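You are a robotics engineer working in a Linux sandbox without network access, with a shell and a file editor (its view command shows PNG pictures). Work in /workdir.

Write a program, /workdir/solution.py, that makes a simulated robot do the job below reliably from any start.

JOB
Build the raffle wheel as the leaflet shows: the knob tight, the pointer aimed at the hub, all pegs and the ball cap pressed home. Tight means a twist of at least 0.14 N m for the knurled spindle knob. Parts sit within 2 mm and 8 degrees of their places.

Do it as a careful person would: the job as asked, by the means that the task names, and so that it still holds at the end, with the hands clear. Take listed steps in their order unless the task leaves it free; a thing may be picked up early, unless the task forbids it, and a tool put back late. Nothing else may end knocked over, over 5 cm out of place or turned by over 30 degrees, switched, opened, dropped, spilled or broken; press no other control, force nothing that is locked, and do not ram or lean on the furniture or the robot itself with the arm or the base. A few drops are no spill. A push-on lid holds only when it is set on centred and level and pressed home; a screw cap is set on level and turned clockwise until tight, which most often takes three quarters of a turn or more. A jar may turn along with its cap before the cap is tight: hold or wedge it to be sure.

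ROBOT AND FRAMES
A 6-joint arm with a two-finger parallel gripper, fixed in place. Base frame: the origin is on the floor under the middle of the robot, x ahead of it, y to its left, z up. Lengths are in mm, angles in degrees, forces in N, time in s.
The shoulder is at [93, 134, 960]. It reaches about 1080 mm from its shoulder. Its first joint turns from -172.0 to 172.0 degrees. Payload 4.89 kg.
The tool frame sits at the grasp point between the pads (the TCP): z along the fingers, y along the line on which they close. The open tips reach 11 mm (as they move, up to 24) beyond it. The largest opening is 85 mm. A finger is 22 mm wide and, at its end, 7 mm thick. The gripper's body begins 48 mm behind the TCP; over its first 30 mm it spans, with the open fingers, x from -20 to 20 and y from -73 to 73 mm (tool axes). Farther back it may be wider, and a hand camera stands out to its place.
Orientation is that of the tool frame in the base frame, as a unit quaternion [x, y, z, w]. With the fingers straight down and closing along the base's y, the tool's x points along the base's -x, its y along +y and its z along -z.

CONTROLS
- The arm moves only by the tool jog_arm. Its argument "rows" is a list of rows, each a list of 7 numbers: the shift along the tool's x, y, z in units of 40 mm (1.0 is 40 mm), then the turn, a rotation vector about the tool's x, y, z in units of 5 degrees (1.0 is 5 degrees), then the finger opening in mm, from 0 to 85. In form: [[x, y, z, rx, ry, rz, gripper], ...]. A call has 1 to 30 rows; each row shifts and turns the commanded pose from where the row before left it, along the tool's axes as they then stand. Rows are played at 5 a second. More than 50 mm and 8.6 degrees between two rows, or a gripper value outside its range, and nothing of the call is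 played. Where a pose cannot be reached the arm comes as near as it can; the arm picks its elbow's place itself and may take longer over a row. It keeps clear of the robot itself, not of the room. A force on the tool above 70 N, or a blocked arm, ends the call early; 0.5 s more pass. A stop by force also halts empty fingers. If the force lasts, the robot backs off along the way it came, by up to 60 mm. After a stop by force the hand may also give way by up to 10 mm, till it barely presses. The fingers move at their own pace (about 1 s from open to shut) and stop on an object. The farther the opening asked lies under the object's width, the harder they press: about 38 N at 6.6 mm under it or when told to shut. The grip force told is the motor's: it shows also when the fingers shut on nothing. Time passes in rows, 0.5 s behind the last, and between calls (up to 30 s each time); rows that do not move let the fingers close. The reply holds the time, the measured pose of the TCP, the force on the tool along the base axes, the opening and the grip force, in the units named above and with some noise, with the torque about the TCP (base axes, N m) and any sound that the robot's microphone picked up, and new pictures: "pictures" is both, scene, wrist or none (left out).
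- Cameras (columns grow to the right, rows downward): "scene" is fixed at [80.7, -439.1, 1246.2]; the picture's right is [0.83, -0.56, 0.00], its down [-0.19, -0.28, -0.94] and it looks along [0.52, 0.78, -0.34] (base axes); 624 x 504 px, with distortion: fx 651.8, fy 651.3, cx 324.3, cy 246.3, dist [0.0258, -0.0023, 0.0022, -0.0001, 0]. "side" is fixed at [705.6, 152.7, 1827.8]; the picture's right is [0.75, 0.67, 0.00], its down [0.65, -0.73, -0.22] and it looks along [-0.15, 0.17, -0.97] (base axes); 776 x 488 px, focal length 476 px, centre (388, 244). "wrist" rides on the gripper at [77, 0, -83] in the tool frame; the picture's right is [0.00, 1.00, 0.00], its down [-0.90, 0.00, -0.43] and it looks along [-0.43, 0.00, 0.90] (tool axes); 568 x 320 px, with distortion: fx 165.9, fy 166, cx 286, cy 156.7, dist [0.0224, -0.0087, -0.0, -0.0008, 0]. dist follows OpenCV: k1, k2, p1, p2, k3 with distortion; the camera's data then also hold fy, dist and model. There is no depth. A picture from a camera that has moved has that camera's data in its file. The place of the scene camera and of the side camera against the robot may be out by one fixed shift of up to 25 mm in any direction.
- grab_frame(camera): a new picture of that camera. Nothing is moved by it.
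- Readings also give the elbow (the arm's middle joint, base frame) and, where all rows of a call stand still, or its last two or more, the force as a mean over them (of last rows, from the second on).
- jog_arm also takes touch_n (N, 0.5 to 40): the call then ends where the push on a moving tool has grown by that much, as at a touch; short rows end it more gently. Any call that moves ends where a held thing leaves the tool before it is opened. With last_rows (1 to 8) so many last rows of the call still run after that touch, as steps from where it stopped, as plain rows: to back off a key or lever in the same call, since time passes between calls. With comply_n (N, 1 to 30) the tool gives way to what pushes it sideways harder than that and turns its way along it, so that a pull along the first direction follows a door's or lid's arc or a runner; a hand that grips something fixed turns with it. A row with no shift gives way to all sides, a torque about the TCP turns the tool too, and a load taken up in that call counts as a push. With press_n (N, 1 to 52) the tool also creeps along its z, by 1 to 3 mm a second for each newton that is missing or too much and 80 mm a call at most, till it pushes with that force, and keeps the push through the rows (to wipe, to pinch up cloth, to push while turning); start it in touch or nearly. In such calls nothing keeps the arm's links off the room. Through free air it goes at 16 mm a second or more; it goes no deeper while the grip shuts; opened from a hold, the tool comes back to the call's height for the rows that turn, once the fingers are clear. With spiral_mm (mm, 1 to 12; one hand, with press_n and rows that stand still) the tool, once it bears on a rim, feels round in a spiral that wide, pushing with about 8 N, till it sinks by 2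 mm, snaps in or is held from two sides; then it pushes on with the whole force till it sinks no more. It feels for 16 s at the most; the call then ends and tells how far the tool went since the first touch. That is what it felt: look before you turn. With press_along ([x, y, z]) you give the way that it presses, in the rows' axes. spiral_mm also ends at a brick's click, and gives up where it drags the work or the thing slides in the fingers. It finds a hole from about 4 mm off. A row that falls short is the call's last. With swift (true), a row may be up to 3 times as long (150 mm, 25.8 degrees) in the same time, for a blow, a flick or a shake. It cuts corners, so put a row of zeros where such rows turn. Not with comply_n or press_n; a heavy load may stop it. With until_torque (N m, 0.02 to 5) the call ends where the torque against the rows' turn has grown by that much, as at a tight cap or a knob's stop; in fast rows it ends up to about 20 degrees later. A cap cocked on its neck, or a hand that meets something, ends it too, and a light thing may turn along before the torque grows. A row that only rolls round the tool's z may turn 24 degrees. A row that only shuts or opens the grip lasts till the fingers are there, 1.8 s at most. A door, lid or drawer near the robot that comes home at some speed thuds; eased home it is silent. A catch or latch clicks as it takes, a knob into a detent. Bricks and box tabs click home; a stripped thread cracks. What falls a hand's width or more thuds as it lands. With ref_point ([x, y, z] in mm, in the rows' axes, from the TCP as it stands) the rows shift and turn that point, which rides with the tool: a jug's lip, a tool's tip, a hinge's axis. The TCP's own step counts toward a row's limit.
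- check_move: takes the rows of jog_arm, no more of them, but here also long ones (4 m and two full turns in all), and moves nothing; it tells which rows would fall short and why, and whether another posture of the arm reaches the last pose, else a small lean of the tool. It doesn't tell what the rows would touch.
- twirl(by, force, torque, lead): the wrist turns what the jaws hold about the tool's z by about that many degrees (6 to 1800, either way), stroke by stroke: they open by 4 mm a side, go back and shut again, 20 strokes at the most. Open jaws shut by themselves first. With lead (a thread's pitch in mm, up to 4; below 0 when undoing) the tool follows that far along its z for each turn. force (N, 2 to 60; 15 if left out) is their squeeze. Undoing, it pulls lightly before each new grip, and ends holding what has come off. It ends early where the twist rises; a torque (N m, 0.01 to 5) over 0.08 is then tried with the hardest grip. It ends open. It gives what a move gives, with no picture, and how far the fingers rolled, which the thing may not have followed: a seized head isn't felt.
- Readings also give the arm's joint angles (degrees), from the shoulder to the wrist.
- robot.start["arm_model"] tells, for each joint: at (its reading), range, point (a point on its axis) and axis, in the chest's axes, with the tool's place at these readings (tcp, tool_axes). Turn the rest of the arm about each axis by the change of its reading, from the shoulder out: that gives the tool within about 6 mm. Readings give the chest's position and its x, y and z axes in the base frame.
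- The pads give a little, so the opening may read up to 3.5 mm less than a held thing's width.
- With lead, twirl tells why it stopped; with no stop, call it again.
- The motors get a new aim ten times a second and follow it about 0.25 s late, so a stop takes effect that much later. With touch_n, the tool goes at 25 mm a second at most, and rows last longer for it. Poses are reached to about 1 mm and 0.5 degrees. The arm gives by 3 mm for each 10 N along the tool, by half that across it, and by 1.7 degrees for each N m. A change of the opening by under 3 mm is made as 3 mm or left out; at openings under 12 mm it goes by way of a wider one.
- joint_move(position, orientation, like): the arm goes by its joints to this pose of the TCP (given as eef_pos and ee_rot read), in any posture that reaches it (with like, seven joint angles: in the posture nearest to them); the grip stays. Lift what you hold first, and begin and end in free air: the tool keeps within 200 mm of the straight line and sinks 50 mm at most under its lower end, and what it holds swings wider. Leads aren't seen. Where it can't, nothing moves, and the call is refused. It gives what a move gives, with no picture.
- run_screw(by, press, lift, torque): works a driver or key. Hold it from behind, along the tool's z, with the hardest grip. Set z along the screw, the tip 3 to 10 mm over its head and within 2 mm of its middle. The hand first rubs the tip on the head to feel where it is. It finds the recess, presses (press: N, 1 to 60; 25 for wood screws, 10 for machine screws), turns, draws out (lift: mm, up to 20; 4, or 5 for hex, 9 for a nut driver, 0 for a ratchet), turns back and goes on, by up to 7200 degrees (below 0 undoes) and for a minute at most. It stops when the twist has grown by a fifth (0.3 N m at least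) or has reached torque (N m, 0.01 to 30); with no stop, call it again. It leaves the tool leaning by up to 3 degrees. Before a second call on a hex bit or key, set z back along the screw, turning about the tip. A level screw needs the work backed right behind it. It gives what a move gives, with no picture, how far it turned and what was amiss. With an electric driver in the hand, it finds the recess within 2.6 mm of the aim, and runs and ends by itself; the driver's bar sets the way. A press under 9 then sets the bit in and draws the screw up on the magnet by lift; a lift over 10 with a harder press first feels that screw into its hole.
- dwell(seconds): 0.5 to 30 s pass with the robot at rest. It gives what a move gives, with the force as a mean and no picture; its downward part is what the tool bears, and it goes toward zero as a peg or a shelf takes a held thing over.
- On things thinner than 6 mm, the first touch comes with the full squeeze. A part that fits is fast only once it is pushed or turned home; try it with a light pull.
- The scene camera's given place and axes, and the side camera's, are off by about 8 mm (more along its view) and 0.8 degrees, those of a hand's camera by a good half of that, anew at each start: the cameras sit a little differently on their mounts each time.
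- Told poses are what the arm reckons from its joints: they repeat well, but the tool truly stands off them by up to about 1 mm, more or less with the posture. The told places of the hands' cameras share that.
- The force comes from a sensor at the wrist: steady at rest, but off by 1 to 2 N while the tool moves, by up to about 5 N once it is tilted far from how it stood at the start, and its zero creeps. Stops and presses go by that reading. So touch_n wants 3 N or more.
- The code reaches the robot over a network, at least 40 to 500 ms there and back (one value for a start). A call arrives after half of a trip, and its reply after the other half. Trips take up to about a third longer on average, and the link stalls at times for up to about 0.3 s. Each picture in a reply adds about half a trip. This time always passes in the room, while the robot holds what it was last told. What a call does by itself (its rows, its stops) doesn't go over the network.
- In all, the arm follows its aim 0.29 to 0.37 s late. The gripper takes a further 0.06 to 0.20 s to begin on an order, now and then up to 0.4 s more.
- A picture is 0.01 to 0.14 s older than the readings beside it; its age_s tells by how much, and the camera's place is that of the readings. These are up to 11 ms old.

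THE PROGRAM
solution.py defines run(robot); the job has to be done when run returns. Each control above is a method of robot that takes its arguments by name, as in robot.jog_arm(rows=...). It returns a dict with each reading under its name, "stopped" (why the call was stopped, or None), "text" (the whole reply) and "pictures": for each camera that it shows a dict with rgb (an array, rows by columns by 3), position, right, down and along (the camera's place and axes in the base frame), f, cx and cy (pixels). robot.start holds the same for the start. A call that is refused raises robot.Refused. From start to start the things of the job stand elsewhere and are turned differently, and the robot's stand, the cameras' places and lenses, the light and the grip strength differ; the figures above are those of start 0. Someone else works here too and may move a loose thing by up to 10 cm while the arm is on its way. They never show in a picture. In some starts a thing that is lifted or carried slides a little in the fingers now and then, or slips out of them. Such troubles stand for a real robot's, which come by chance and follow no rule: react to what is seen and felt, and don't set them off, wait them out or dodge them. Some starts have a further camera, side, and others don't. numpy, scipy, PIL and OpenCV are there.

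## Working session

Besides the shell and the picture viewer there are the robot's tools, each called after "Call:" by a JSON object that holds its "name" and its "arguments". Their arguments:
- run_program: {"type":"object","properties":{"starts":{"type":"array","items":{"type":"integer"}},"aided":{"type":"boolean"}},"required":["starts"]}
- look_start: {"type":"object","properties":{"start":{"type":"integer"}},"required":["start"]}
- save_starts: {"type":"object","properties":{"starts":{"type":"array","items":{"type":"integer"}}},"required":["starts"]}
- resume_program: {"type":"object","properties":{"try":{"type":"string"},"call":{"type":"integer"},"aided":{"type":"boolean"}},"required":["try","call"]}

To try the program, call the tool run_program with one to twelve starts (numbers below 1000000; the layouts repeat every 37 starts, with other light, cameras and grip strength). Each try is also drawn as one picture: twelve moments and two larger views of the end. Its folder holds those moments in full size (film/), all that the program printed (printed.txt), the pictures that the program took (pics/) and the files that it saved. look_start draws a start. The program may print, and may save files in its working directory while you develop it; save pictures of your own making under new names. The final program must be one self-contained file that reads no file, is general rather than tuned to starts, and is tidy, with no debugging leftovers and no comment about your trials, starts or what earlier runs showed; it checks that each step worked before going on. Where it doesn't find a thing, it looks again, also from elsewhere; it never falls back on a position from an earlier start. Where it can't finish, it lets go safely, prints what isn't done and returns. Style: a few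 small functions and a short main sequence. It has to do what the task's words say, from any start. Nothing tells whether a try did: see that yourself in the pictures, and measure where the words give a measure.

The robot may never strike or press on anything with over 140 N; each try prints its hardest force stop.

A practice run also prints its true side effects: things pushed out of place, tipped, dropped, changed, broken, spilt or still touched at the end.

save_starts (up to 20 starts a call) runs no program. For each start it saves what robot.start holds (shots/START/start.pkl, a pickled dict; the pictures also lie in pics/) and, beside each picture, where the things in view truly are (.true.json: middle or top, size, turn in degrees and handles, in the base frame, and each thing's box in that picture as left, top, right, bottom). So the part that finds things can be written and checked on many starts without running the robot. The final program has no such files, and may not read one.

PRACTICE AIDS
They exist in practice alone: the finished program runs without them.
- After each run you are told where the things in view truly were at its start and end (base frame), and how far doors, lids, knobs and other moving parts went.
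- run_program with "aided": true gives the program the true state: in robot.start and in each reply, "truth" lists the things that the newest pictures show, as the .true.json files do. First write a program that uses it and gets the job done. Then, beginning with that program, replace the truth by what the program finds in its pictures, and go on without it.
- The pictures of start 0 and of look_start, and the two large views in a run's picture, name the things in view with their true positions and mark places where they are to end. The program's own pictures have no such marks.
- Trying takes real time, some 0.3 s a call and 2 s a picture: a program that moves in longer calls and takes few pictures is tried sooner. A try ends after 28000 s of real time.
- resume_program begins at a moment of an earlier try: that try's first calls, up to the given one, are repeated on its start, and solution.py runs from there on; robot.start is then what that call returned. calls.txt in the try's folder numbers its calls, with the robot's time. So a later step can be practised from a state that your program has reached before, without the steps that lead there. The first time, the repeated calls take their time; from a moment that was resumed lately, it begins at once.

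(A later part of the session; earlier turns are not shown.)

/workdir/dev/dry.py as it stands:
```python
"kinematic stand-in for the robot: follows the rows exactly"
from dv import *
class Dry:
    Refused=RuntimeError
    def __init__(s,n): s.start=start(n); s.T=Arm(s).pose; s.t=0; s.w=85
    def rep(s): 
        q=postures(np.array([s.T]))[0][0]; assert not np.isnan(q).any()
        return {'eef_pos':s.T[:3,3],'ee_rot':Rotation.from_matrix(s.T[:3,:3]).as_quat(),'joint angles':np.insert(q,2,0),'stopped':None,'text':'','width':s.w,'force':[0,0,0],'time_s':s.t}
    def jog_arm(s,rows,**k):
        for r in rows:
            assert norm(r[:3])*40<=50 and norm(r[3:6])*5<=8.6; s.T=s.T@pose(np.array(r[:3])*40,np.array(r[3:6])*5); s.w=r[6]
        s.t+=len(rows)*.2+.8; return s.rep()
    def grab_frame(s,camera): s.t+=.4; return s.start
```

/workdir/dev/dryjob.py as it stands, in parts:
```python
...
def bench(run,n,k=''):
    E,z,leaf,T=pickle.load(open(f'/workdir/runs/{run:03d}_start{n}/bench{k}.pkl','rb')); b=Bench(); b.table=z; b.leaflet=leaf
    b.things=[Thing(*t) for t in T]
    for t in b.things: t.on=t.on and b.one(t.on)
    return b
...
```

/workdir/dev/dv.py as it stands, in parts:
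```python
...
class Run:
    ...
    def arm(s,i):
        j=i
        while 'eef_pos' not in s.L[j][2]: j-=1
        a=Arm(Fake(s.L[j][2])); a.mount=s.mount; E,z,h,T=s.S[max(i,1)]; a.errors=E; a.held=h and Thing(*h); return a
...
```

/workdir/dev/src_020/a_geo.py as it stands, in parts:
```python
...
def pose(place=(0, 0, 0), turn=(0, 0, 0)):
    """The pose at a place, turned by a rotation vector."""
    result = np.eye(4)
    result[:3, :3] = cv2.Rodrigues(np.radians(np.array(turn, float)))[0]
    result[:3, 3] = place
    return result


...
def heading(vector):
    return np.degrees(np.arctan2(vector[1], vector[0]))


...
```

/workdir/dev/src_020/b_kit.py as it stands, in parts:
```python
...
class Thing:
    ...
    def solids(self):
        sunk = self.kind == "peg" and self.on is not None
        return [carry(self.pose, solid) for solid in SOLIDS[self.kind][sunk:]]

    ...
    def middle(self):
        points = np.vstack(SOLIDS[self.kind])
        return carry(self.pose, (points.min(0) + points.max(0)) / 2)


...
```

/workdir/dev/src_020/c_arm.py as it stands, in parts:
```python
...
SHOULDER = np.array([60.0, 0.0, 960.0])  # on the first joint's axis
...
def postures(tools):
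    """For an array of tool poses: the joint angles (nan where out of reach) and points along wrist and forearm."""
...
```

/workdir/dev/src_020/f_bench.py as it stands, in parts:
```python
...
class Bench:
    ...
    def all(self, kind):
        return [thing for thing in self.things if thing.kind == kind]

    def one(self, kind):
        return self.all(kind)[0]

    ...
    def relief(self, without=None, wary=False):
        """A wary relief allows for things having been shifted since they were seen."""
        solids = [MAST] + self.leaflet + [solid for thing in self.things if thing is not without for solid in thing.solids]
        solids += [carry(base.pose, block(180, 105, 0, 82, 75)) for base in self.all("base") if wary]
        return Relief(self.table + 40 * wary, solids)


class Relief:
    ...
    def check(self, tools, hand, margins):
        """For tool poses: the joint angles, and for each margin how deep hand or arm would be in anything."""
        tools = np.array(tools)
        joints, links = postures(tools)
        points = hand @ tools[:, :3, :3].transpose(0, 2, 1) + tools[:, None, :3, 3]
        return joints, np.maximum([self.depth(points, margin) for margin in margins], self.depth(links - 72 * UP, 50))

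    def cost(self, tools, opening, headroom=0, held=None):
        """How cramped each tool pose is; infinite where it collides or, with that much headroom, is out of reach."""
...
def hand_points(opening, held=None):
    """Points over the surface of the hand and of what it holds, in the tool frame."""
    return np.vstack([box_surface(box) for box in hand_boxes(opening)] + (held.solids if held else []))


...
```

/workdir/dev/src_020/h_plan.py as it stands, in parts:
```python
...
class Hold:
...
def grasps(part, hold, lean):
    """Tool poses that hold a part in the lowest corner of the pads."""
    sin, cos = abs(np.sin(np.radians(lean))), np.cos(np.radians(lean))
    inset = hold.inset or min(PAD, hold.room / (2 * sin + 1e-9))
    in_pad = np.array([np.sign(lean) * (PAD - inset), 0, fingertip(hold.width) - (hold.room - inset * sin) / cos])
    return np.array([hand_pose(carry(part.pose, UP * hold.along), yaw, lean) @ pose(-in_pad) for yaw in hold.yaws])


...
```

View /tmp/a.png

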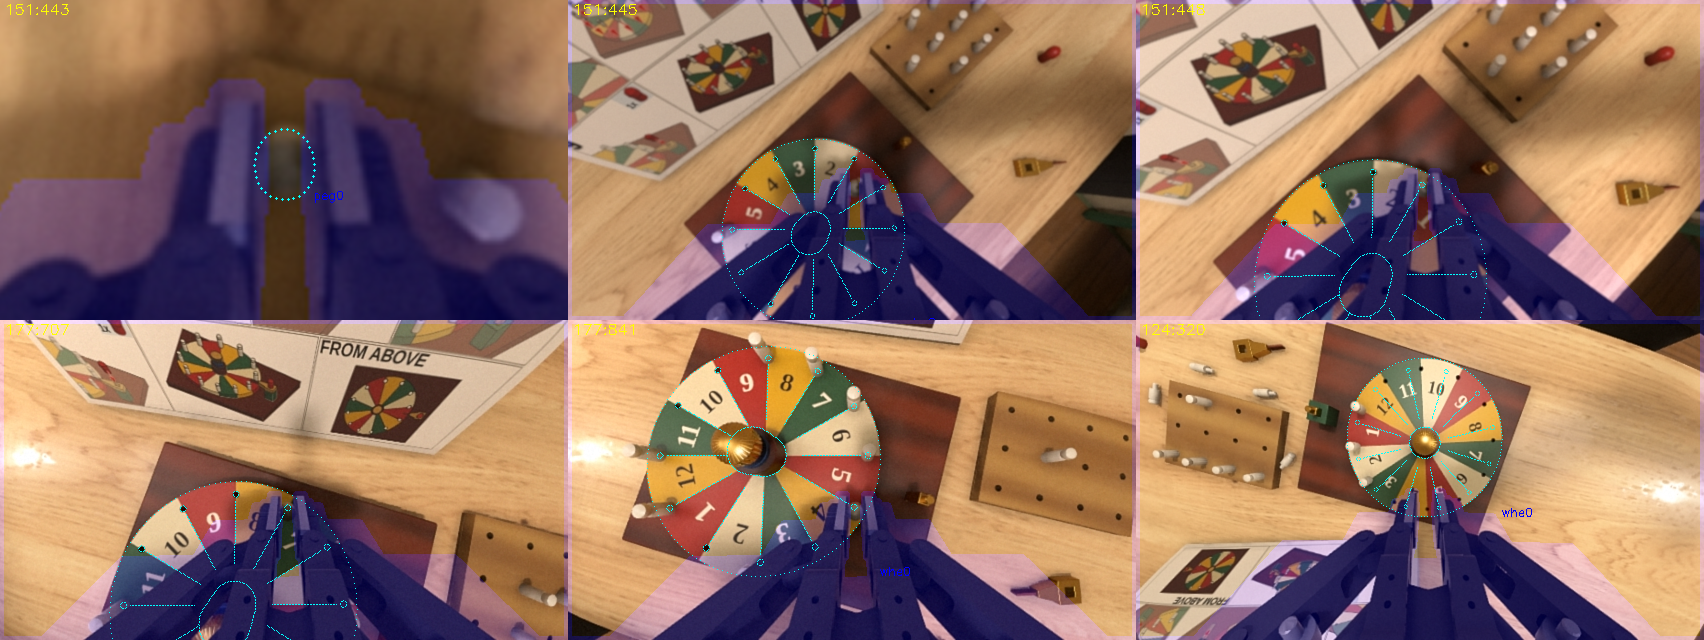

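```bash
cd /workdir; sed -n '/^\[434 /,/^\[490 /p' runs/020_start151/dbg.txt | grep -v press | cut -c1-110; echo; sed -n '/^\[693 /,/^\[760 /p' runs/020_start177/dbg.txt | grep -v press | cut -c1-110; tail -4 runs/020_start124/dbg.txt
```

```text
[434 1079] peg [ 240.61 -600.85  773.92] False cost 23.55
[436 1084]   refresh peg 0.67 [ 1.62 -0.48  0.  ] [-0.  0.  0.]
[438 1087]   refresh peg 0.68 [-0.5   0.54  0.03] [-0.  0.  0.]
[441 1094]   grip 11.5 [1.7, 0.4, 1.9] [-0.71 -0.34  0.68]
[443 1096]   in hand 0.24 0.38 0.51 [0.39 0.   0.19] 0.0
[445 1102]   in hand 0.16 0.36 0.66 [ 0.46 -0.    0.3 ] 0.0
[445 1102]   refresh wheel 0.76 [-0.61 -0.42  0.15] [-0.03  0.03  0.42]
[448 1106]   in hand 0.11 0.25 0.68 [0.45 0.   0.34] 0.0
[448 1106]   refresh wheel 0.78 [-0.08 -0.05  0.01] [-0.   -0.06 -0.31]
[451 1112]    aimed [ 0.48  0.33 10.55]
[457 1120]    try 0.57 -0.13 False [ 1.07 -0.37  4.97] [1.3, 1.7, 10.4]
[459 1122]   in hand 0.14 0.24 0.5 [ 0.31 -0.    0.28] -0.0
[461 1126]   in hand 0.09 0.42 1.15 [ 0.84 -0.    0.47] 0.0
[461 1126]   refresh wheel 0.79 [0.98 0.18 0.21] [0.01 0.04 0.63]
[464 1130]   in hand 0.18 0.21 0.42 [ 0.26 -0.    0.22] -0.0
[464 1130]   refresh wheel 0.77 [-0.23  0.18 -0.1 ] [ 0.04 -0.13 -0.13]
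[467 1136]    aimed [-0.38  0.07 11.45]
[473 1145]    try -0.8 0.32 False [ 0.16 -0.77  5.06] [-0.2, 1.7, 11.9]
[475 1147]   in hand 0.2 0.25 0.44 [0.29 0.   0.21] 0.0
[477 1151]   in hand 0.19 0.4 1.11 [ 0.78 -0.    0.49] 0.0
[477 1151]   refresh wheel 0.78 [-0.18  0.17  0.19] [-0.03  0.04  0.01]
[480 1155]   in hand 0.18 0.25 0.41 [0.28 0.   0.19] 0.0
[480 1155]   refresh wheel 0.77 [-0.08 -0.17 -0.09] [ 0.05 -0.1  -0.15]
[483 1161]    aimed [ 0.15  0.41 11.07]
[489 1170]    try -0.0 -0.43 False [ 0.24 -0.14  4.8 ] [0.3, 2.0, 12.7]
[491 1172]   in hand 0.19 0.25 0.31 [0.19 0.   0.17] -0.0
[493 1175]   in hand 0.08 0.43 1.1 [ 0.76 -0.    0.5 ] 0.0
[493 1175]   refresh wheel 0.8 [0.55 0.14 0.17] [-0.02  0.02  0.22]
[496 1180]   in hand 0.06 0.22 0.62 [ 0.41 -0.    0.31] -0.0
[496 1180]   refresh wheel 0.76 [-0.29 -0.2  -0.11] [ 0.03 -0.12 -0.2 ]
[499 1185]    aimed [ 0.79  0.13 11.25]
[505 1194]    try 1.23 0.3 False [ 1.09 -0.26  4.17] [2.5, 1.8, 10.1]
[507 1196]   in hand 0.21 0.25 0.34 [ 0.19 -0.    0.21] -0.0
[509 1200]   in hand 0.11 0.38 1.02 [ 0.73 -0.    0.43] 0.0
[509 1200]   refresh wheel 0.77 [0.01 0.19 0.17] [-0.02  0.03  0.08]
[512 1204]   in hand 0.15 0.24 0.52 [0.34 0.   0.26] 0.0
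[512 1204]   refresh wheel 0.76 [-0.12 -0.39 -0.12] [ 0.03 -0.1  -0.36]
[515 1210]    aimed [-0.11  0.22 11.3 ]
[521 1218]    try -1.11 -0.37 False [ 0.49 -0.27  5.12] [0.5, 1.5, 10.3]
[523 1220]   in hand 0.13 0.29 0.46 [0.26 0.   0.29] -0.0
[525 1224]   in hand 0.13 0.42 1.02 [0.76 0.   0.39] 0.0
[525 1224]   refresh wheel 0.78 [0.13 0.64 0.19] [-0.01  0.04  0.51]
[528 1228]   in hand 0.03 0.25 0.84 [0.56 0.   0.42] 0.0
[528 1228]   refresh wheel 0.79 [-0.13 -0.2  -0.07] [ 0.03 -0.08 -0.13]
[531 1234]    aimed [ 0.1  -0.11 10.71]
[536 1241]    try -0.01 0.85 False [ 0.04 -0.1   4.84] [0.5, 1.5, 9.4]
[538 1243]   in hand 0.15 0.21 0.44 [0.28 0.   0.23] -0.0
[540 1247]   in hand 0.25 0.41 1.07 [ 0.77 -0.    0.45] 0.0
[540 1247]   refresh wheel 0.8 [ 0.25 -0.25  0.26] [-0.04  0.05  0.16]
[543 1251]   in hand 0.1 0.26 0.65 [0.43 0.   0.32] 0.0
[543 1251]   refresh wheel 0.79 [-0.16  0.01 -0.06] [ 0.01 -0.1  -0.17]
[546 1257]    aimed [ 0.61  0.27 10.21]
[552 1266]    try 1.81 -1.27 False [ 0.3  -0.49  4.03] [0.2, 0.8, 10.3]
[554 1267]   in hand 0.12 0.21 0.78 [0.52 0.   0.39] 0.0
[556 1271]   in hand 0.08 0.42 1.08 [ 0.76 -0.    0.47] 0.0
[556 1271]   refresh wheel 0.77 [-0.03  0.19  0.17] [0.01 0.03 0.07]
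[559 1276]   in hand 0.16 0.22 0.43 [0.26 0.   0.25] -0.0
[559 1276]   refresh wheel 0.8 [-0.06 -0.15 -0.03] [ 0.04 -0.08 -0.24]
[562 1281]    aimed [ 0.25  0.69 10.79]
[568 1290]    try 0.28 -0.92 False [0.52 0.23 4.1 ] [2.4, 2.6, 10.1]
[570 1292]   in hand 0.23 0.27 0.33 [0.22 0.   0.16] 0.0
[572 1296]   in hand 0.12 0.36 1.01 [0.74 0.   0.4 ] 0.0
[572 1296]   refresh wheel 0.79 [0.06 0.06 0.17] [0.01 0.04 0.8 ]
[575 1300]   in hand 0.19 0.24 0.5 [ 0.33 -0.    0.26] 0.0
[575 1300]   refresh wheel 0.78 [-0.12 -0.16 -0.07] [ 0.01 -0.1  -0.23]
[578 1306]    aimed [-0.16 -0.39 11.45]
[584 1315]    try -2.2 0.26 False [-0.14 -0.28  4.48] [0.8, 0.5, 9.4]
[586 1316]   in hand 0.18 0.29 0.45 [ 0.26 -0.    0.27] -0.0
[588 1320]   in hand 0.08 0.44 1.16 [ 0.81 -0.    0.52] 0.0
[588 1320]   refresh wheel 0.8 [ 0.05 -0.15  0.09] [ 0.05  0.01 -0.22]
[591 1325]   in hand 0.17 0.27 0.7 [0.45 0.   0.37] -0.0
[591 1325]   refresh wheel 0.81 [-0.14  0.   -0.12] [ 0.05 -0.1  -0.11]
[594 1330]    aimed [-0.32  0.31 10.93]
[600 1339]    try 1.02 1.65 False [ 0.03 -0.23  4.32] [-0.6, 1.6, 11.7]
[601 1341] SETBACK the peg did not go home
[621 1376] base [0.64]
[627 1391] base [0.54]
[627 1391] wheel [0.62]
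[627 1391] rack [0.63]
[643 1419] standing wheel [0.08 0.1  0.11 0.16 0.17 0.19 0.2  0.24 0.26 0.44 0.63 0.65]
[643 1419] perched [0.08 0.13 0.15 0.16 0.16 0.19 0.19 0.23 0.26]
[643 1419] standing rack [-0.22 -0.2  -0.19  0.61  0.63  0.65  0.68  0.7   0.7   0.71  0.73  0.73]
[643 1419] collar 0 []
[643 1419] pointer 1 [0.61 0.35 0.33]
[649 1440]  examine pointer 0.61 [ 334.33 -319.06  756.42] [(0.74, 1.0)]
[649 1440] pillar 1 [0.54 0.18 0.18]
[655 1460]  examine pillar 0.54 [ 712.65 -329.62  766.43] [(0.81, 1.0), (0.66, 0.0)]
[655 1460] knob 0 []
[655 1460] washer 0 []
[655 1460] cap 1 [0.59 0.26 0.18]
[661 1478]  examine cap 0.59 [ 204.38 -427.47  762.91] [(0.71, 1.0), (0.55, 0.1)]
[661 1478] peg 0 []
[661 1478] peg [ 240.01 -600.95  773.92] False cost 25.63
[663 1483]   refresh peg 0.83 [2.19 0.4  0.  ] [-0.  0. -0.]
[665 1487]   refresh peg 0.72 [-0.59 -0.07  0.02] [-0.  0.  0.]
[668 1494]   grip 11.5 [1.6, 0.4, 1.1] [0.51 0.21 0.79]
[670 1496]   in hand 0.31 0.43 0.59 [0.47 0.   0.18] 0.0
[672 1501]   in hand 0.09 0.17 2.18 [-1.49 -0.   -1.01] -0.0
[672 1501]   refresh wheel 0.75 [ 0.23  0.1  -0.18] [-0.01 -0.05 -0.14]
[675 1506]   in hand 0.16 0.26 0.77 [0.53 0.   0.36] 0.0
[675 1506]   refresh wheel 0.78 [-0.12 -0.01 -0.32] [-0.04 -0.11 -0.04]
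[678 1511]    aimed [ 0.12  0.34 11.  ]
[689 1527]    try 0.28 0.22 True [ 0.83 -0.18 -4.16] [1.5, -0.5, 14.3]
[691 1532] peg [ 333.02 -555.7   773.92] False cost 18.75
[693 1536]   refresh peg 0.48 [0.71 1.67 0.  ] [-0.  0. -0.]
[695 1540]   refresh peg 0.58 [ 0.43 -1.16  0.02] [-0.  0. -0.]
[698 1547]   grip 11.5 [1.5, 0.3, 1.0] [0.32 0.3  0.09]
[700 1549]   in hand 0.19 0.41 0.89 [0.65 0.   0.36] 0.0
[702 1554]   in hand 0.17 0.31 0.8 [0.54 0.   0.37] 0.0
[702 1554]   refresh wheel 0.72 [-0.28  0.9   0.37] [-0.17  0.19  0.92]
[705 1558]   in hand 0.11 0.5 1.72 [1.16 0.   0.81] 0.0
[705 1558]   refresh wheel 0.77 [-0.12  0.32  0.42] [-0.1   0.2  -0.27]
[708 1564]    aimed [ 1.04 -0.36 10.43]
[719 1580]    try 0.74 -0.81 True [ 1.43 -0.96 -5.55] [2.3, 0.7, 11.9]
[721 1584] peg [ 332.48 -509.24  773.92] False cost 18.88
[723 1588]   refresh peg 0.64 [1.53 0.73 0.  ] [-0.  0.  0.]
[725 1591]   refresh peg 0.69 [-0.09  0.19  0.02] [0. 0. 0.]
[728 1598]   grip 11.5 [1.7, 0.3, 1.4] [-0.13 -0.18 -0.45]
[730 1600]   in hand 0.31 0.43 0.39 [0.25 0.   0.2 ] -0.0
[732 1606]   in hand 0.17 0.38 1.25 [ 0.91 -0.    0.5 ] 0.0
[732 1606]   refresh wheel 0.75 [ 0.62 -0.34 -0.73] [-0.08  0.06 -0.05]
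[735 1610]   in hand 0.24 0.23 0.09 [-0.09 -0.   -0.01] -0.0
[735 1610]   refresh wheel 0.73 [-0.1  -0.11 -0.53] [-0.07  0.19  0.11]
[738 1616]    aimed [ 0.4   0.02 10.98]
[750 1634]    try 0.43 -0.51 True [ 0.82 -0.39 -4.96] [2.0, 1.1, 16.4]
[752 1639] peg [ 286.9  -601.1   773.92] False cost 21.7
[754 1644]   refresh peg 0.76 [1.06 0.18 0.  ] [-0.  0.  0.]
[756 1647]   refresh peg 0.74 [-0.11  0.22  0.03] [-0.  0.  0.]
[759 1654]   grip 11.5 [1.8, 0.4, 1.5] [-0.31 -0.1   0.2 ]
[761 1656]   in hand 0.35 0.41 0.54 [0.42 0.   0.19] 0.0
[763 1662]   in hand 0.24 0.41 0.87 [ 0.48 -0.    0.56] -0.0
[763 1662]   refresh wheel 0.73 [-0.   -0.32  0.15] [ 0.07  0.02 -0.53]
[766 1666]   in hand 0.35 0.43 0.63 [0.5 0.  0.2] 0.0
[766 1666]   refresh wheel 0.68 [-0.45  0.32 -0.24] [-0.02 -0.06  0.27]
[769 1672]    aimed [-0.25 -0.36 10.29]
[779 1686]    try -0.06 -0.52 True [ 0.69 -0.73 -3.91] [3.0, 0.4, 13.9]
[781 1691] peg [ 333.59 -601.56  773.92] False cost 23.16
[783 1695]   refresh peg 0.84 [0.42 0.66 0.  ] [-0.  0. -0.]
[785 1699]   refresh peg 0.88 [-0.16 -0.09  0.03] [-0.  0. -0.]
[788 1706]   grip 11.5 [1.4, 0.1, 0.5] [-0.63 -0.15 -0.13]
[790 1708]   in hand 0.24 0.33 0.33 [ 0.18 -0.    0.2 ] -0.0
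[792 1713]   in hand 0.19 0.45 1.09 [ 0.66 -0.    0.62] -0.0
[792 1713]   refresh wheel 0.89 [-0.37 -0.36  0.01] [-0.09  0.17  0.21]
[795 1718]   in hand 0.17 0.17 0.01 [ 0.    0.   -0.02] 0.0
[795 1718]   refresh wheel 0.91 [ 0.05  0.06 -0.11] [-0.16  0.16 -0.03]
[798 1723]    aimed [ 0.16  0.6  10.29]
[808 1738]    try 0.54 0.2 True [ 0.38  0.63 -3.12] [2.6, 2.0, 8.2]
[810 1742] peg [ 285.95 -509.19  773.92] False cost 21.27
[812 1747]   refresh peg 0.8 [ 2.09 -0.09  0.  ] [ 0.  0. -0.]
[814 1750]   refresh peg 0.83 [ 0.11 -0.37  0.03] [0. 0. 0.]
[817 1757]   grip 11.5 [0.9, -1.2, 0.3] [-0.26  0.67 -0.14]
[819 1760]   in hand 0.21 0.33 0.69 [ 0.53 -0.    0.24] 0.0
[821 1765]   in hand 0.24 0.4 0.5 [0.38 0.   0.19] 0.0
[821 1765]   refresh wheel 0.76 [1.5  0.17 0.12] [0.07 0.04 0.41]
[824 1770]   in hand 0.08 0.4 1.1 [0.73 0.   0.53] 0.0
[824 1770]   refresh wheel 0.78 [-0.26 -0.05  0.  ] [ 0.04 -0.07 -0.56]
[827 1776]    aimed [-0.45 -0.13 10.21]
[833 1785]    try -0.06 -0.51 False [ 0.03 -0.51  4.  ] [1.3, -1.3, 10.0]
[835 1786]   in hand 0.12 0.33 0.87 [0.58 0.   0.41] 0.0
[837 1790]   in hand 0.23 0.38 0.63 [0.42 0.   0.31] 0.0
[837 1790]   refresh wheel 0.79 [ 0.02 -0.21  0.06] [0.07 0.05 0.29]
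[840 1796]   in hand 0.09 0.4 1.35 [0.9  0.   0.64] 0.0
[840 1796]   refresh wheel 0.81 [ 0.03 -0.25  0.03] [ 0.07 -0.15 -0.46]
[843 1801]    aimed [-0.29 -0.16 10.9 ]
[854 1817]    try 0.9 -0.26 True [ 0.91 -0.06 -4.4 ] [0.1, 0.1, 9.7]
[856 1822] peg [ 286.66 -555.5   773.92] False cost 20.71
[858 1826]   refresh peg 0.65 [-0.06 -1.06  0.  ] [ 0. -0. -0.]
[860 1829]   refresh peg 0.74 [0.36 0.05 0.03] [ 0. -0.  0.]
[863 1836]   grip 11.5 [-0.4, -1.3, -1.2] [-0.06 -0.45 -0.12]
[865 1838]   in hand 0.44 0.44 0.16 [0.15 0.   0.01] 0.0
[867 1843]   in hand 0.26 0.32 0.42 [0.32 0.   0.15] 0.0
[867 1843]   refresh wheel 0.86 [-1.66 -1.21 -0.2 ] [-0.16  0.22 -1.28]
[870 1848]   in hand 0.37 0.4 0.18 [-0.02  0.   -0.21] 0.0
[870 1848]   refresh wheel 0.85 [ 0.11  0.05 -0.12] [-0.1  0.1 -0. ]
[873 1854]    aimed [ 1.28 -0.31 10.67]
[883 1868]    try 0.26 1.06 True [ 0.97  0.67 -2.68] [0.4, 3.5, 6.0]
[885 1873] peg [ 379.12 -555.    773.92] False cost 21.69
[887 1876]   refresh peg 0.88 [-0.03 -1.31  0.  ] [ 0. -0. -0.]
[889 1880]   refresh peg 0.86 [0.32 0.06 0.04] [ 0. -0.  0.]
[892 1887]   grip 11.5 [-0.1, -0.8, -1.2] [-0.16 -0.09  0.32]
[894 1889]   in hand 0.46 0.47 0.23 [0.19 0.   0.06] 0.0
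[896 1894]   in hand 0.1 0.36 1.23 [0.78 0.   0.66] -0.0
[896 1894]   refresh wheel 0.89 [-0.18  0.7   0.28] [0.05 0.11 0.6 ]
[899 1898]   in hand 0.38 0.38 0.27 [0.25 0.   0.04] 0.0
[899 1898]   refresh wheel 0.85 [ 0.31 -0.19  0.07] [-0.11  0.05 -0.12]
[902 1904]    aimed [-0.41 -0.35 11.14]
[908 1913]    try 1.01 -0.1 False [-0.37  0.05  3.96] [-0.7, 1.0, 7.7]
[910 1914]   in hand 0.41 0.42 0.22 [0.21 0.   0.01] 0.0
[912 1918]   in hand 0.14 0.36 1.4 [0.89 0.   0.74] -0.0
[912 1918]   refresh wheel 0.88 [0.04 0.31 0.  ] [ 0.08 -0.03 -0.18]
[915 1923]   in hand 0.35 0.38 0.26 [0.2  0.   0.09] 0.0
[915 1923]   refresh wheel 0.83 [-0.12 -0.11 -0.3 ] [-0.05 -0.01  0.09]
[918 1929]    aimed [ 0.08  0.3  10.74]
[929 1945]    try -0.39 0.23 True [-0.18 -0.2  -4.24] [-1.3, 2.2, 14.5]
[931 1950] peg [ 240.7  -555.46  773.92] False cost 27.19
[933 1954]   refresh peg 0.74 [-0.02 -1.08  0.  ] [ 0. -0.  0.]
[935 1958]   refresh peg 0.81 [0.44 0.26 0.04] [ 0. -0.  0.]
[938 1965]   grip 11.5 [0.3, -1.0, -0.7] [0.46 0.02 0.76]
[940 1967]   in hand 0.4 0.42 0.03 [ 0.08  0.   -0.08] 0.0
[942 1973]   in hand 0.28 0.41 0.7 [0.52 0.   0.27] 0.0
[942 1973]   refresh wheel 0.87 [ 0.22 -0.31  0.24] [ 0.03 -0.08  0.16]
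[945 1977]   in hand 0.39 0.44 0.38 [-0.21  0.   -0.25] 0.0
[945 1977]   refresh wheel 0.79 [0.18 0.09 0.01] [-0.13 -0.08  0.09]
[948 1983]    aimed [ 0.5  -1.08  9.54]
[953 1990]    try 1.0 0.89 False [ 0.39 -1.15  4.76] [-0.2, 0.1, 8.3]
[955 1992]   in hand 0.39 0.42 0.25 [-0.12  0.   -0.19] 0.0
[957 1996]   in hand 0.2 0.3 0.73 [0.53 0.   0.29] 0.0
[957 1996]   refresh wheel 0.86 [-0.46 -0.56  0.03] [-0.08 -0.05  0.41]
[960 2000]   in hand 0.39 0.4 0.35 [-0.22  0.   -0.2 ] 0.0
[960 2000]   refresh wheel 0.8 [0.14 0.12 0.06] [-0.01 -0.    0.07]
[963 2006]    aimed [-0.09  0.93 11.89]
[974 2022]    try -1.03 -0.32 True [-0.04 -0.49 -3.89] [0.7, -0.9, 6.0]
[976 2026] pillar [ 712.61 -330.14  766.43] False cost 52.27
[978 2030]   refresh pillar 0.9 [ 0.53 -0.76 -0.  ] [-0.   -0.   -0.67]
[980 2033]   refresh pillar 0.85 [ 0.17 -0.13 -0.39] [-0.   -0.    0.35]
[983 2040]   grip 26.0 [0.3, 0.6, -0.1] [-0.12 -0.11 -0.19]
[985 2042]   in hand 0.68 0.8 0.41 [-0.52  0.    1.22] 0.16
[987 2048]   in hand 0.5 0.8 0.81 [-0.24  0.    1.43] 1.14
[987 2048]   pin 0.81 [ 0.88  1.11 -0.  ] base 0.81 [ 1.22  1.17 -0.  ]
[990 2053]   in hand 0.6 0.82 0.67 [-0.15  0.    1.08] 1.56
[993 2058]    aimed [ 0.03 -0.75 49.74]
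[994 2061]    slide 5 38.04 [0.8, -0.7, 0.2]
[995 2066]    slide 9 0.11 [0.2, -4.5, 5.0]
[995 2066]    try 0.75 0.01 True [-0.03 -0.61  0.11] [0.2, -4.5, 5.0]
[998 2070]   confirm 0.84 0.78 0.78 [-0.13 -0.29 -0.  ] 0.99
[1000 2073]   refresh wheel 0.87 [-1.61  0.12 -0.2 ] [ 0.11  0.18 -0.39]
[1000 2073]   wheel off by -1.35
[1000 2073] pointer [ 334.34 -318.2   756.42] False cost 50.4
[1002 2079]   refresh pointer 0.79 [-0.29  0.77 -0.  ] [ 0.   0.  -0.2]
[1004 2081]   refresh pointer 0.76 [ 0.84 -0.59 -0.29] [ 0.    0.   -0.02]
[1006 2088]   touched -0.84 -0.3
[1006 2088]   refresh pointer 0.77 [ 0.41 -0.27 -0.  ] [0. 0. 0.]
[1007 2089]   grip 26.0 [0.3, 1.0, 3.1] [ 0.25  0.22 -0.81]
[1009 2091]   in hand 0.61 0.63 0.41 [-0.27  0.   -0.12] 1.06
[1011 2098]   in hand 0.6 0.6 0.09 [-0.17  0.    0.47] -0.15
[1011 2098]   pin 0.67 [ 0.14 -0.14  0.  ] base 0.77 [0.77 0.35 0.  ]
[1014 2103]   in hand 0.66 0.67 0.18 [0.05 0.   0.22] -0.26
[1017 2109]    aimed [ 0.29  0.52 20.65]
[1018 2112]    slide 5 -0.36 [0.9, 0.6, 0.6]
[1018 2112]    try -0.3 -0.52 True [-0.29 -0.11 -0.36] [0.9, 0.6, 0.6]
[1021 2116]   confirm 0.72 0.56 0.56 [ 0.68 -0.32  0.  ] 0.44
[1021 2116] cap [ 203.57 -426.73  762.91] False cost 46.29
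[1023 2121]   refresh cap 0.65 [ 0.15 -0.37 -0.  ] [ 0.  0. -0.]
[1025 2124]   refresh cap 0.65 [ 0.14 -0.31 -0.04] [0. 0. 0.]
[1028 2131]   grip 18.5 [0.3, 0.3, 0.0] [ 0.5   0.59 -0.1 ]
[1030 2133]   in hand 0.63 0.65 0.01 [ 0.03  0.   -0.05] 0.0
[1032 2138]   in hand 0.5 0.68 0.56 [-0.38  0.   -0.22] -0.0
[1032 2138]   pin 0.68 [-1.06  1.41  0.  ] base 0.78 [ 0.53 -1.53 -0.  ]
[1035 2143]   in hand 0.57 0.65 0.26 [-0.01  0.   -0.33] 0.0
[1038 2148]    aimed [ 0.02  0.54 10.65]
[1042 2154]    try 0.25 -0.48 False [ 1.13 -0.65  8.29] [2.6, -1.3, 7.7]
[1044 2155]   in hand 0.56 0.63 0.39 [-0.17  0.   -0.29] 0.0
[1046 2160]   in hand 0.53 0.67 0.58 [-0.38  0.   -0.24] -0.0
[1046 2160]   pin 0.65 [ 0.09  0.07 -0.  ] base 0.79 [ 1.5  -2.95 -0.  ]
[1049 2164]   in hand 0.49 0.57 0.3 [-0.07  0.   -0.29] 0.0
[1052 2170]    aimed [-0.01  0.98 10.05]
[1062 2184]    try -0.12 -0.65 True [ 0.78 -0.58  1.27] [1.2, 2.1, 17.8]

[693 1202] peg [992.76 498.45 756.48] True cost inf
[693 1202]  stopover inf
[693 1202] peg [720.95 504.45 772.98] False cost 19.23
[695 1212]   refresh peg 0.9 [-0.51 -0.51  0.  ] [ 0.  0. -0.]
[697 1214]   refresh peg 0.87 [0.36 0.31 0.03] [0. 0. 0.]
[700 1219]   grip 11.6 [3.7, -1.0, -2.3] [-0.11 -0.21  0.17]
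[702 1221]   in hand 0.15 0.36 1.04 [ 0.59 -0.    0.54] -0.0
[704 1225]   in hand 0.13 0.39 1.27 [0.86 0.   0.48] 0.0
[704 1225]   refresh wheel 0.94 [-0.41  0.13  0.06] [ 0.01  0.12 -0.15]
[707 1227]   in hand 0.21 0.51 1.06 [ 0.68 -0.    0.45] 0.0
[707 1227]   refresh wheel 0.94 [ 0.11 -0.02 -0.1 ] [-0.04  0.1   0.07]
[710 1231]    aimed [ 0.5  -0.48 11.88]
[716 1236]    try 0.19 -0.19 False [ 0.63 -0.92  4.79] [1.7, -3.6, 8.3]
[718 1238]   in hand 0.1 0.51 1.08 [0.69 0.   0.48] 0.0
[720 1240]   in hand 0.13 0.34 1.26 [ 0.79 -0.    0.57] 0.0
[720 1240]   refresh wheel 0.92 [ 0.26 -0.56 -0.05] [0.03 0.01 0.53]
[723 1243]   in hand 0.14 0.52 0.98 [0.68 0.   0.35] 0.0
[723 1243]   refresh wheel 0.92 [-0.14  0.17 -0.12] [-0.07 -0.02  0.  ]
[726 1246]    aimed [ 0.24 -0.04 10.48]
[731 1251]    try -0.9 -0.53 False [ 0.92 -0.22  5.96] [2.2, -0.5, 7.3]
[733 1252]   in hand 0.16 0.48 1.15 [0.73 0.   0.5 ] 0.0
[735 1255]   in hand 0.05 0.46 1.32 [ 0.86 -0.    0.54] 0.0
[735 1255]   refresh wheel 0.94 [ 0.2  -0.12  0.02] [ 0.05  0.03 -0.4 ]
[738 1258]   in hand 0.17 0.48 1.03 [0.66 0.   0.45] 0.0
[738 1258]   refresh wheel 0.95 [-0.06  0.12  0.06] [-0.03  0.05 -0.04]
[741 1261]    aimed [ 0.23 -0.3  10.85]
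[746 1266]    try 0.34 -1.21 False [ 0.59 -0.45  5.79] [2.4, -1.0, 7.1]
[748 1267]   in hand 0.09 0.52 1.09 [ 0.72 -0.    0.44] 0.0
[750 1270]   in hand 0.08 0.49 1.45 [0.85 0.   0.72] -0.0
[750 1270]   refresh wheel 0.95 [-0.13  0.06  0.05] [ 0.07 -0.02 -0.42]
[753 1272]   in hand 0.2 0.49 0.84 [ 0.62 -0.    0.25] 0.0
[753 1272]   refresh wheel 0.94 [ 0.01  0.1  -0.08] [-0.11 -0.01 -0.03]
[756 1276]    aimed [-0.32 -0.56 10.39]
[311 604]   refresh peg 0.81 [ 0.01  0.   -0.02] [ 0.  0. -0.]
[318 618]   refresh wheel 0.38 [ 0.32  0.23 -0.02] [0.09 0.1  1.61]
[320 619]   refresh wheel 0.37 [ 0.27  0.29 -0.13] [0.09 0.15 1.74]
[322 621]   refresh wheel 0.38 [ 0.1   0.12 -0.1 ] [0.07 0.14 1.65]
```

```bash
cd /workdir; grep -E -A9 "\] peg \[ ?9[89]" runs/018_start140/dbg.txt | grep -E "peg \[ ?9|stopover|grip|SETB" | cut -c1-100 | tail -8; cat > /tmp/t9.py <<'E'
import sys; sys.path.insert(0,'/workdir/dev')
from dryjob import *
b=bench(20,177); part=max(b.all('peg'),key=lambda p:p.middle[0]); rel=b.relief(without=part)
print(part.middle,heading(part.pose[:,2]),heading(part.middle-SHOULDER))
for along,w in ((28,12),(16,12),(16,25),(16.5,33)):
  for lean in (-30,-45,-55,-60):
    h=Hold(0,along,4.8,w,np.arange(-40,100,5)); c=rel.cost(grasps(part,h,lean),w+5,70)[0]; print(along,w,lean,h.yaws[c<np.inf],c.min().round())
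R=Run(18,140)
for i,e in enumerate(R.L):
    if 'take_hold' in e[3] and 'fingers' in e[3] and e[2]['eef_pos'][0]>950:
        T=R.arm(i).pose; print(i,heading(T[:,1])-90,np.degrees(np.arcsin(T[2,0])),e[2]['width'],[(t['centre'],t['yaw']) for k in(i-1,i,i+1) for t in R.L[k][2]['truth'] if t['centre'][0]>975])
E
python /tmp/t9.py; grep -B3 -A1 "no free way" runs/020_start177/dbg.txt | cut -c1-150; grep -E "nudge|SETBACK|cost|stopover" runs/020_start140/dbg.txt | cut -c1-150
```

```text
[993.01 498.39 756.48] -71.22127582705086 28.109946842848313
28 12 -30 [] inf
28 12 -45 [] inf
28 12 -55 [] inf
28 12 -60 [] inf
16 12 -30 [] inf
16 12 -45 [] inf
16 12 -55 [] inf
16 12 -60 [] inf
16 25 -30 [] inf
16 25 -45 [] inf
16 25 -55 [] inf
16 25 -60 [] inf
16.5 33 -30 [] inf
16.5 33 -45 [] inf
16.5 33 -55 [] inf
16.5 33 -60 [] inf
[72 91] pillar 1 [0.78 0.38 0.33]
[72 91] knob 1 [0.81 0.45 0.36]
[72 91] washer 1 [0.57 0.4 ]
[74 110] SETBACK there is no free way for the arm
[92 129] base [0.78]
[177 342] knob [492.37 373.14 781.56] False cost inf
[177 342]  stopover 236.23
[189 370] knob [744.47 279.23 766.11] True cost inf
[189 370]  stopover inf
[189 370]  nudge (array([717.9 , 292.56, 778.12]), array([761.36, 280.91, 778.12]), array([ 0.97, -0.26, -0.  ]))
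[194 389] SETBACK there was no room to grip the knob
[266 546] knob [771.47 258.83 766.12] True cost inf
[266 546]  stopover inf
[266 546]  nudge (array([749.44, 236.8 , 778.15]), array([781.26, 268.62, 778.15]), array([ 0.71,  0.71, -0.  ]))
[271 567] SETBACK there was no room to grip the knob
[330 690] knob [797.82 286.31 766.12] True cost inf
[330 690]  stopover 443.05
[342 718] knob [797.78 286.28 761.15] False cost 12.59
```

```bash
cd /workdir; cat > /tmp/t9.py <<'E'
import sys; sys.path.insert(0,'/workdir/dev')
from dryjob import *
for run,n in ((18,140),(20,177)):
    b=bench(run,n); print(n,[(p.middle.round()[:2].tolist(),round(heading(p.pose[:,2]))) for p in b.all('peg') if p.lying]); print(b.one('washer').middle, b.one('rack').solids[0][:4,:2].round().tolist())
b=bench(20,177,3); part=max(b.all('peg'),key=lambda p:p.middle[0]); rel=b.relief(without=part)
print(part.middle,heading(part.pose[:,2]),heading(part.middle-SHOULDER),[(t.kind,t.middle.round()[:2].tolist()) for t in b.things if t.middle[0]>800])
for along,w in ((28,12),(16.5,33)):
  for lean in (-30,-45,-50,-55,-60,-65):
    h=Hold(0,along,4.8,w,np.arange(-40,100,5)); T=grasps(part,h,lean); c=rel.cost(T,w+5,70)[0]; print(along,w,lean,h.yaws[c<np.inf],c.min().round(),'reach',h.yaws[np.isfinite(postures(T)[0][:,0])],'depth',rel.check(T,hand_points(w+5),(0,))[1][0][12].round(1))
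E
python /tmp/t9.py; grep -E "\] peg \[|stopover" runs/018_start140/dbg.txt | cut -c1-80 | head -12
```

```text
140 [([992.0, 500.0], -72), ([732.0, 350.0], -1), ([70.0, 389.0], -17), ([684.0, 537.0], 93), ([885.0, 366.0], -18), ([750.0, 398.0], 135)]
[946.78 512.77 753.78] [[877.0, 570.0], [701.0, 570.0], [701.0, 440.0], [877.0, 440.0]]
177 [([751.0, 397.0], 135), ([886.0, 366.0], -17), ([732.0, 349.0], 0), ([684.0, 536.0], 92), ([83.0, 385.0], 157), ([993.0, 498.0], -71)]
[947.78 511.8  752.98] [[879.0, 569.0], [703.0, 570.0], [702.0, 440.0], [878.0, 439.0]]
[992.72 498.08 756.48] -71.30616930561987 28.1025315990303 [('cap', [957.0, 447.0]), ('peg', [993.0, 498.0])]
28 12 -30 [] inf reach [] depth -1.3
28 12 -45 [] inf reach [] depth -1.3
28 12 -50 [] inf reach [] depth -1.3
28 12 -55 [] inf reach [] depth -1.3
28 12 -60 [] inf reach [] depth -1.2
28 12 -65 [] inf reach [] depth 3.3
16.5 33 -30 [] inf reach [] depth -1.7
16.5 33 -45 [] inf reach [] depth -1.6
16.5 33 -50 [] inf reach [] depth -1.6
16.5 33 -55 [] inf reach [] depth -1.5
16.5 33 -60 [] inf reach [] depth -1.5
16.5 33 -65 [] inf reach [] depth 3.6
[219 524] peg [732.05 349.49 757.28] True cost 201.34
[272 586] peg [885.31 366.56 757.28] True cost inf
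[272 586]  stopover 151.21
[284 619] peg [683.03 537.37 757.28] True cost inf
[284 619]  stopover 330.28
[296 650] peg [749.95 397.58 757.28] True cost 152.59
[373 759] peg [730.7  348.31 757.28] True cost 132.74
[401 818] peg [885.83 308.73 757.28] True cost 125.09
[437 868] peg [435.78 349.24 801.83] True cost inf
[437 868]  stopover 254.6
[479 937] peg [391.43 225.16 757.28] True cost inf
[479 937]  stopover 160.3
```

```bash
cd /workdir; sed -i 's/np.arange(-40,100,5)/np.arange(150,270,5)/; s/^for run,n in.*/for run,n in ():/' /tmp/t9.py; python /tmp/t9.py; grep -E "examine peg|\] peg [0-9]" runs/020_start177/dbg.txt | cut -c1-150 | head -12
```

```text
[992.72 498.08 756.48] -71.30616930561987 28.1025315990303 [('cap', [957.0, 447.0]), ('peg', [993.0, 498.0])]
28 12 -30 [] inf reach [] depth -1.3
28 12 -45 [185 220 225 230 235] 13.0 reach [185 220 225 230 235] depth -1.3
28 12 -50 [220 225 230 235 240] 20.0 reach [220 225 230 235 240] depth -1.3
28 12 -55 [220 225 230 235 240] 16.0 reach [180 220 225 230 235 240] depth 0.2
28 12 -60 [] inf reach [180 220 225 230 235 240] depth 24.1
28 12 -65 [] inf reach [225 230 235] depth 48.4
16.5 33 -30 [] inf reach [] depth -1.7
16.5 33 -45 [220 225 230] 16.0 reach [220 225 230] depth -1.6
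16.5 33 -50 [220 225 230 235] 7.0 reach [220 225 230 235] depth -1.6
16.5 33 -55 [220 225 230 235 240] 3.0 reach [220 225 230 235 240] depth 0.7
16.5 33 -60 [] inf reach [225 230 235 240] depth 24.6
16.5 33 -65 [] inf reach [225 230 235] depth 48.8
[120 178] peg 6 [0.78 0.77 0.77 0.76 0.67 0.66 0.43 0.42]
[176 286] peg 6 [0.71 0.7  0.67 0.66 0.62 0.56 0.55 0.48]
[182 319]  examine peg 0.55 [ 69.39 389.64 767.98] []
[188 330]  examine peg 0.41 [168.7  286.27 767.98] []
[1020 1598] peg 2 [0.81 0.78 0.4  0.36]
[1105 1727] peg 1 [0.76 0.5  0.35]
[1145 1802] peg 1 [0.78 0.48 0.36]
[1185 1876] peg 1 [0.78 0.52]
[1225 1950] peg 1 [0.65 0.34]
[1265 2025] peg 1 [0.63 0.42 0.38]
```

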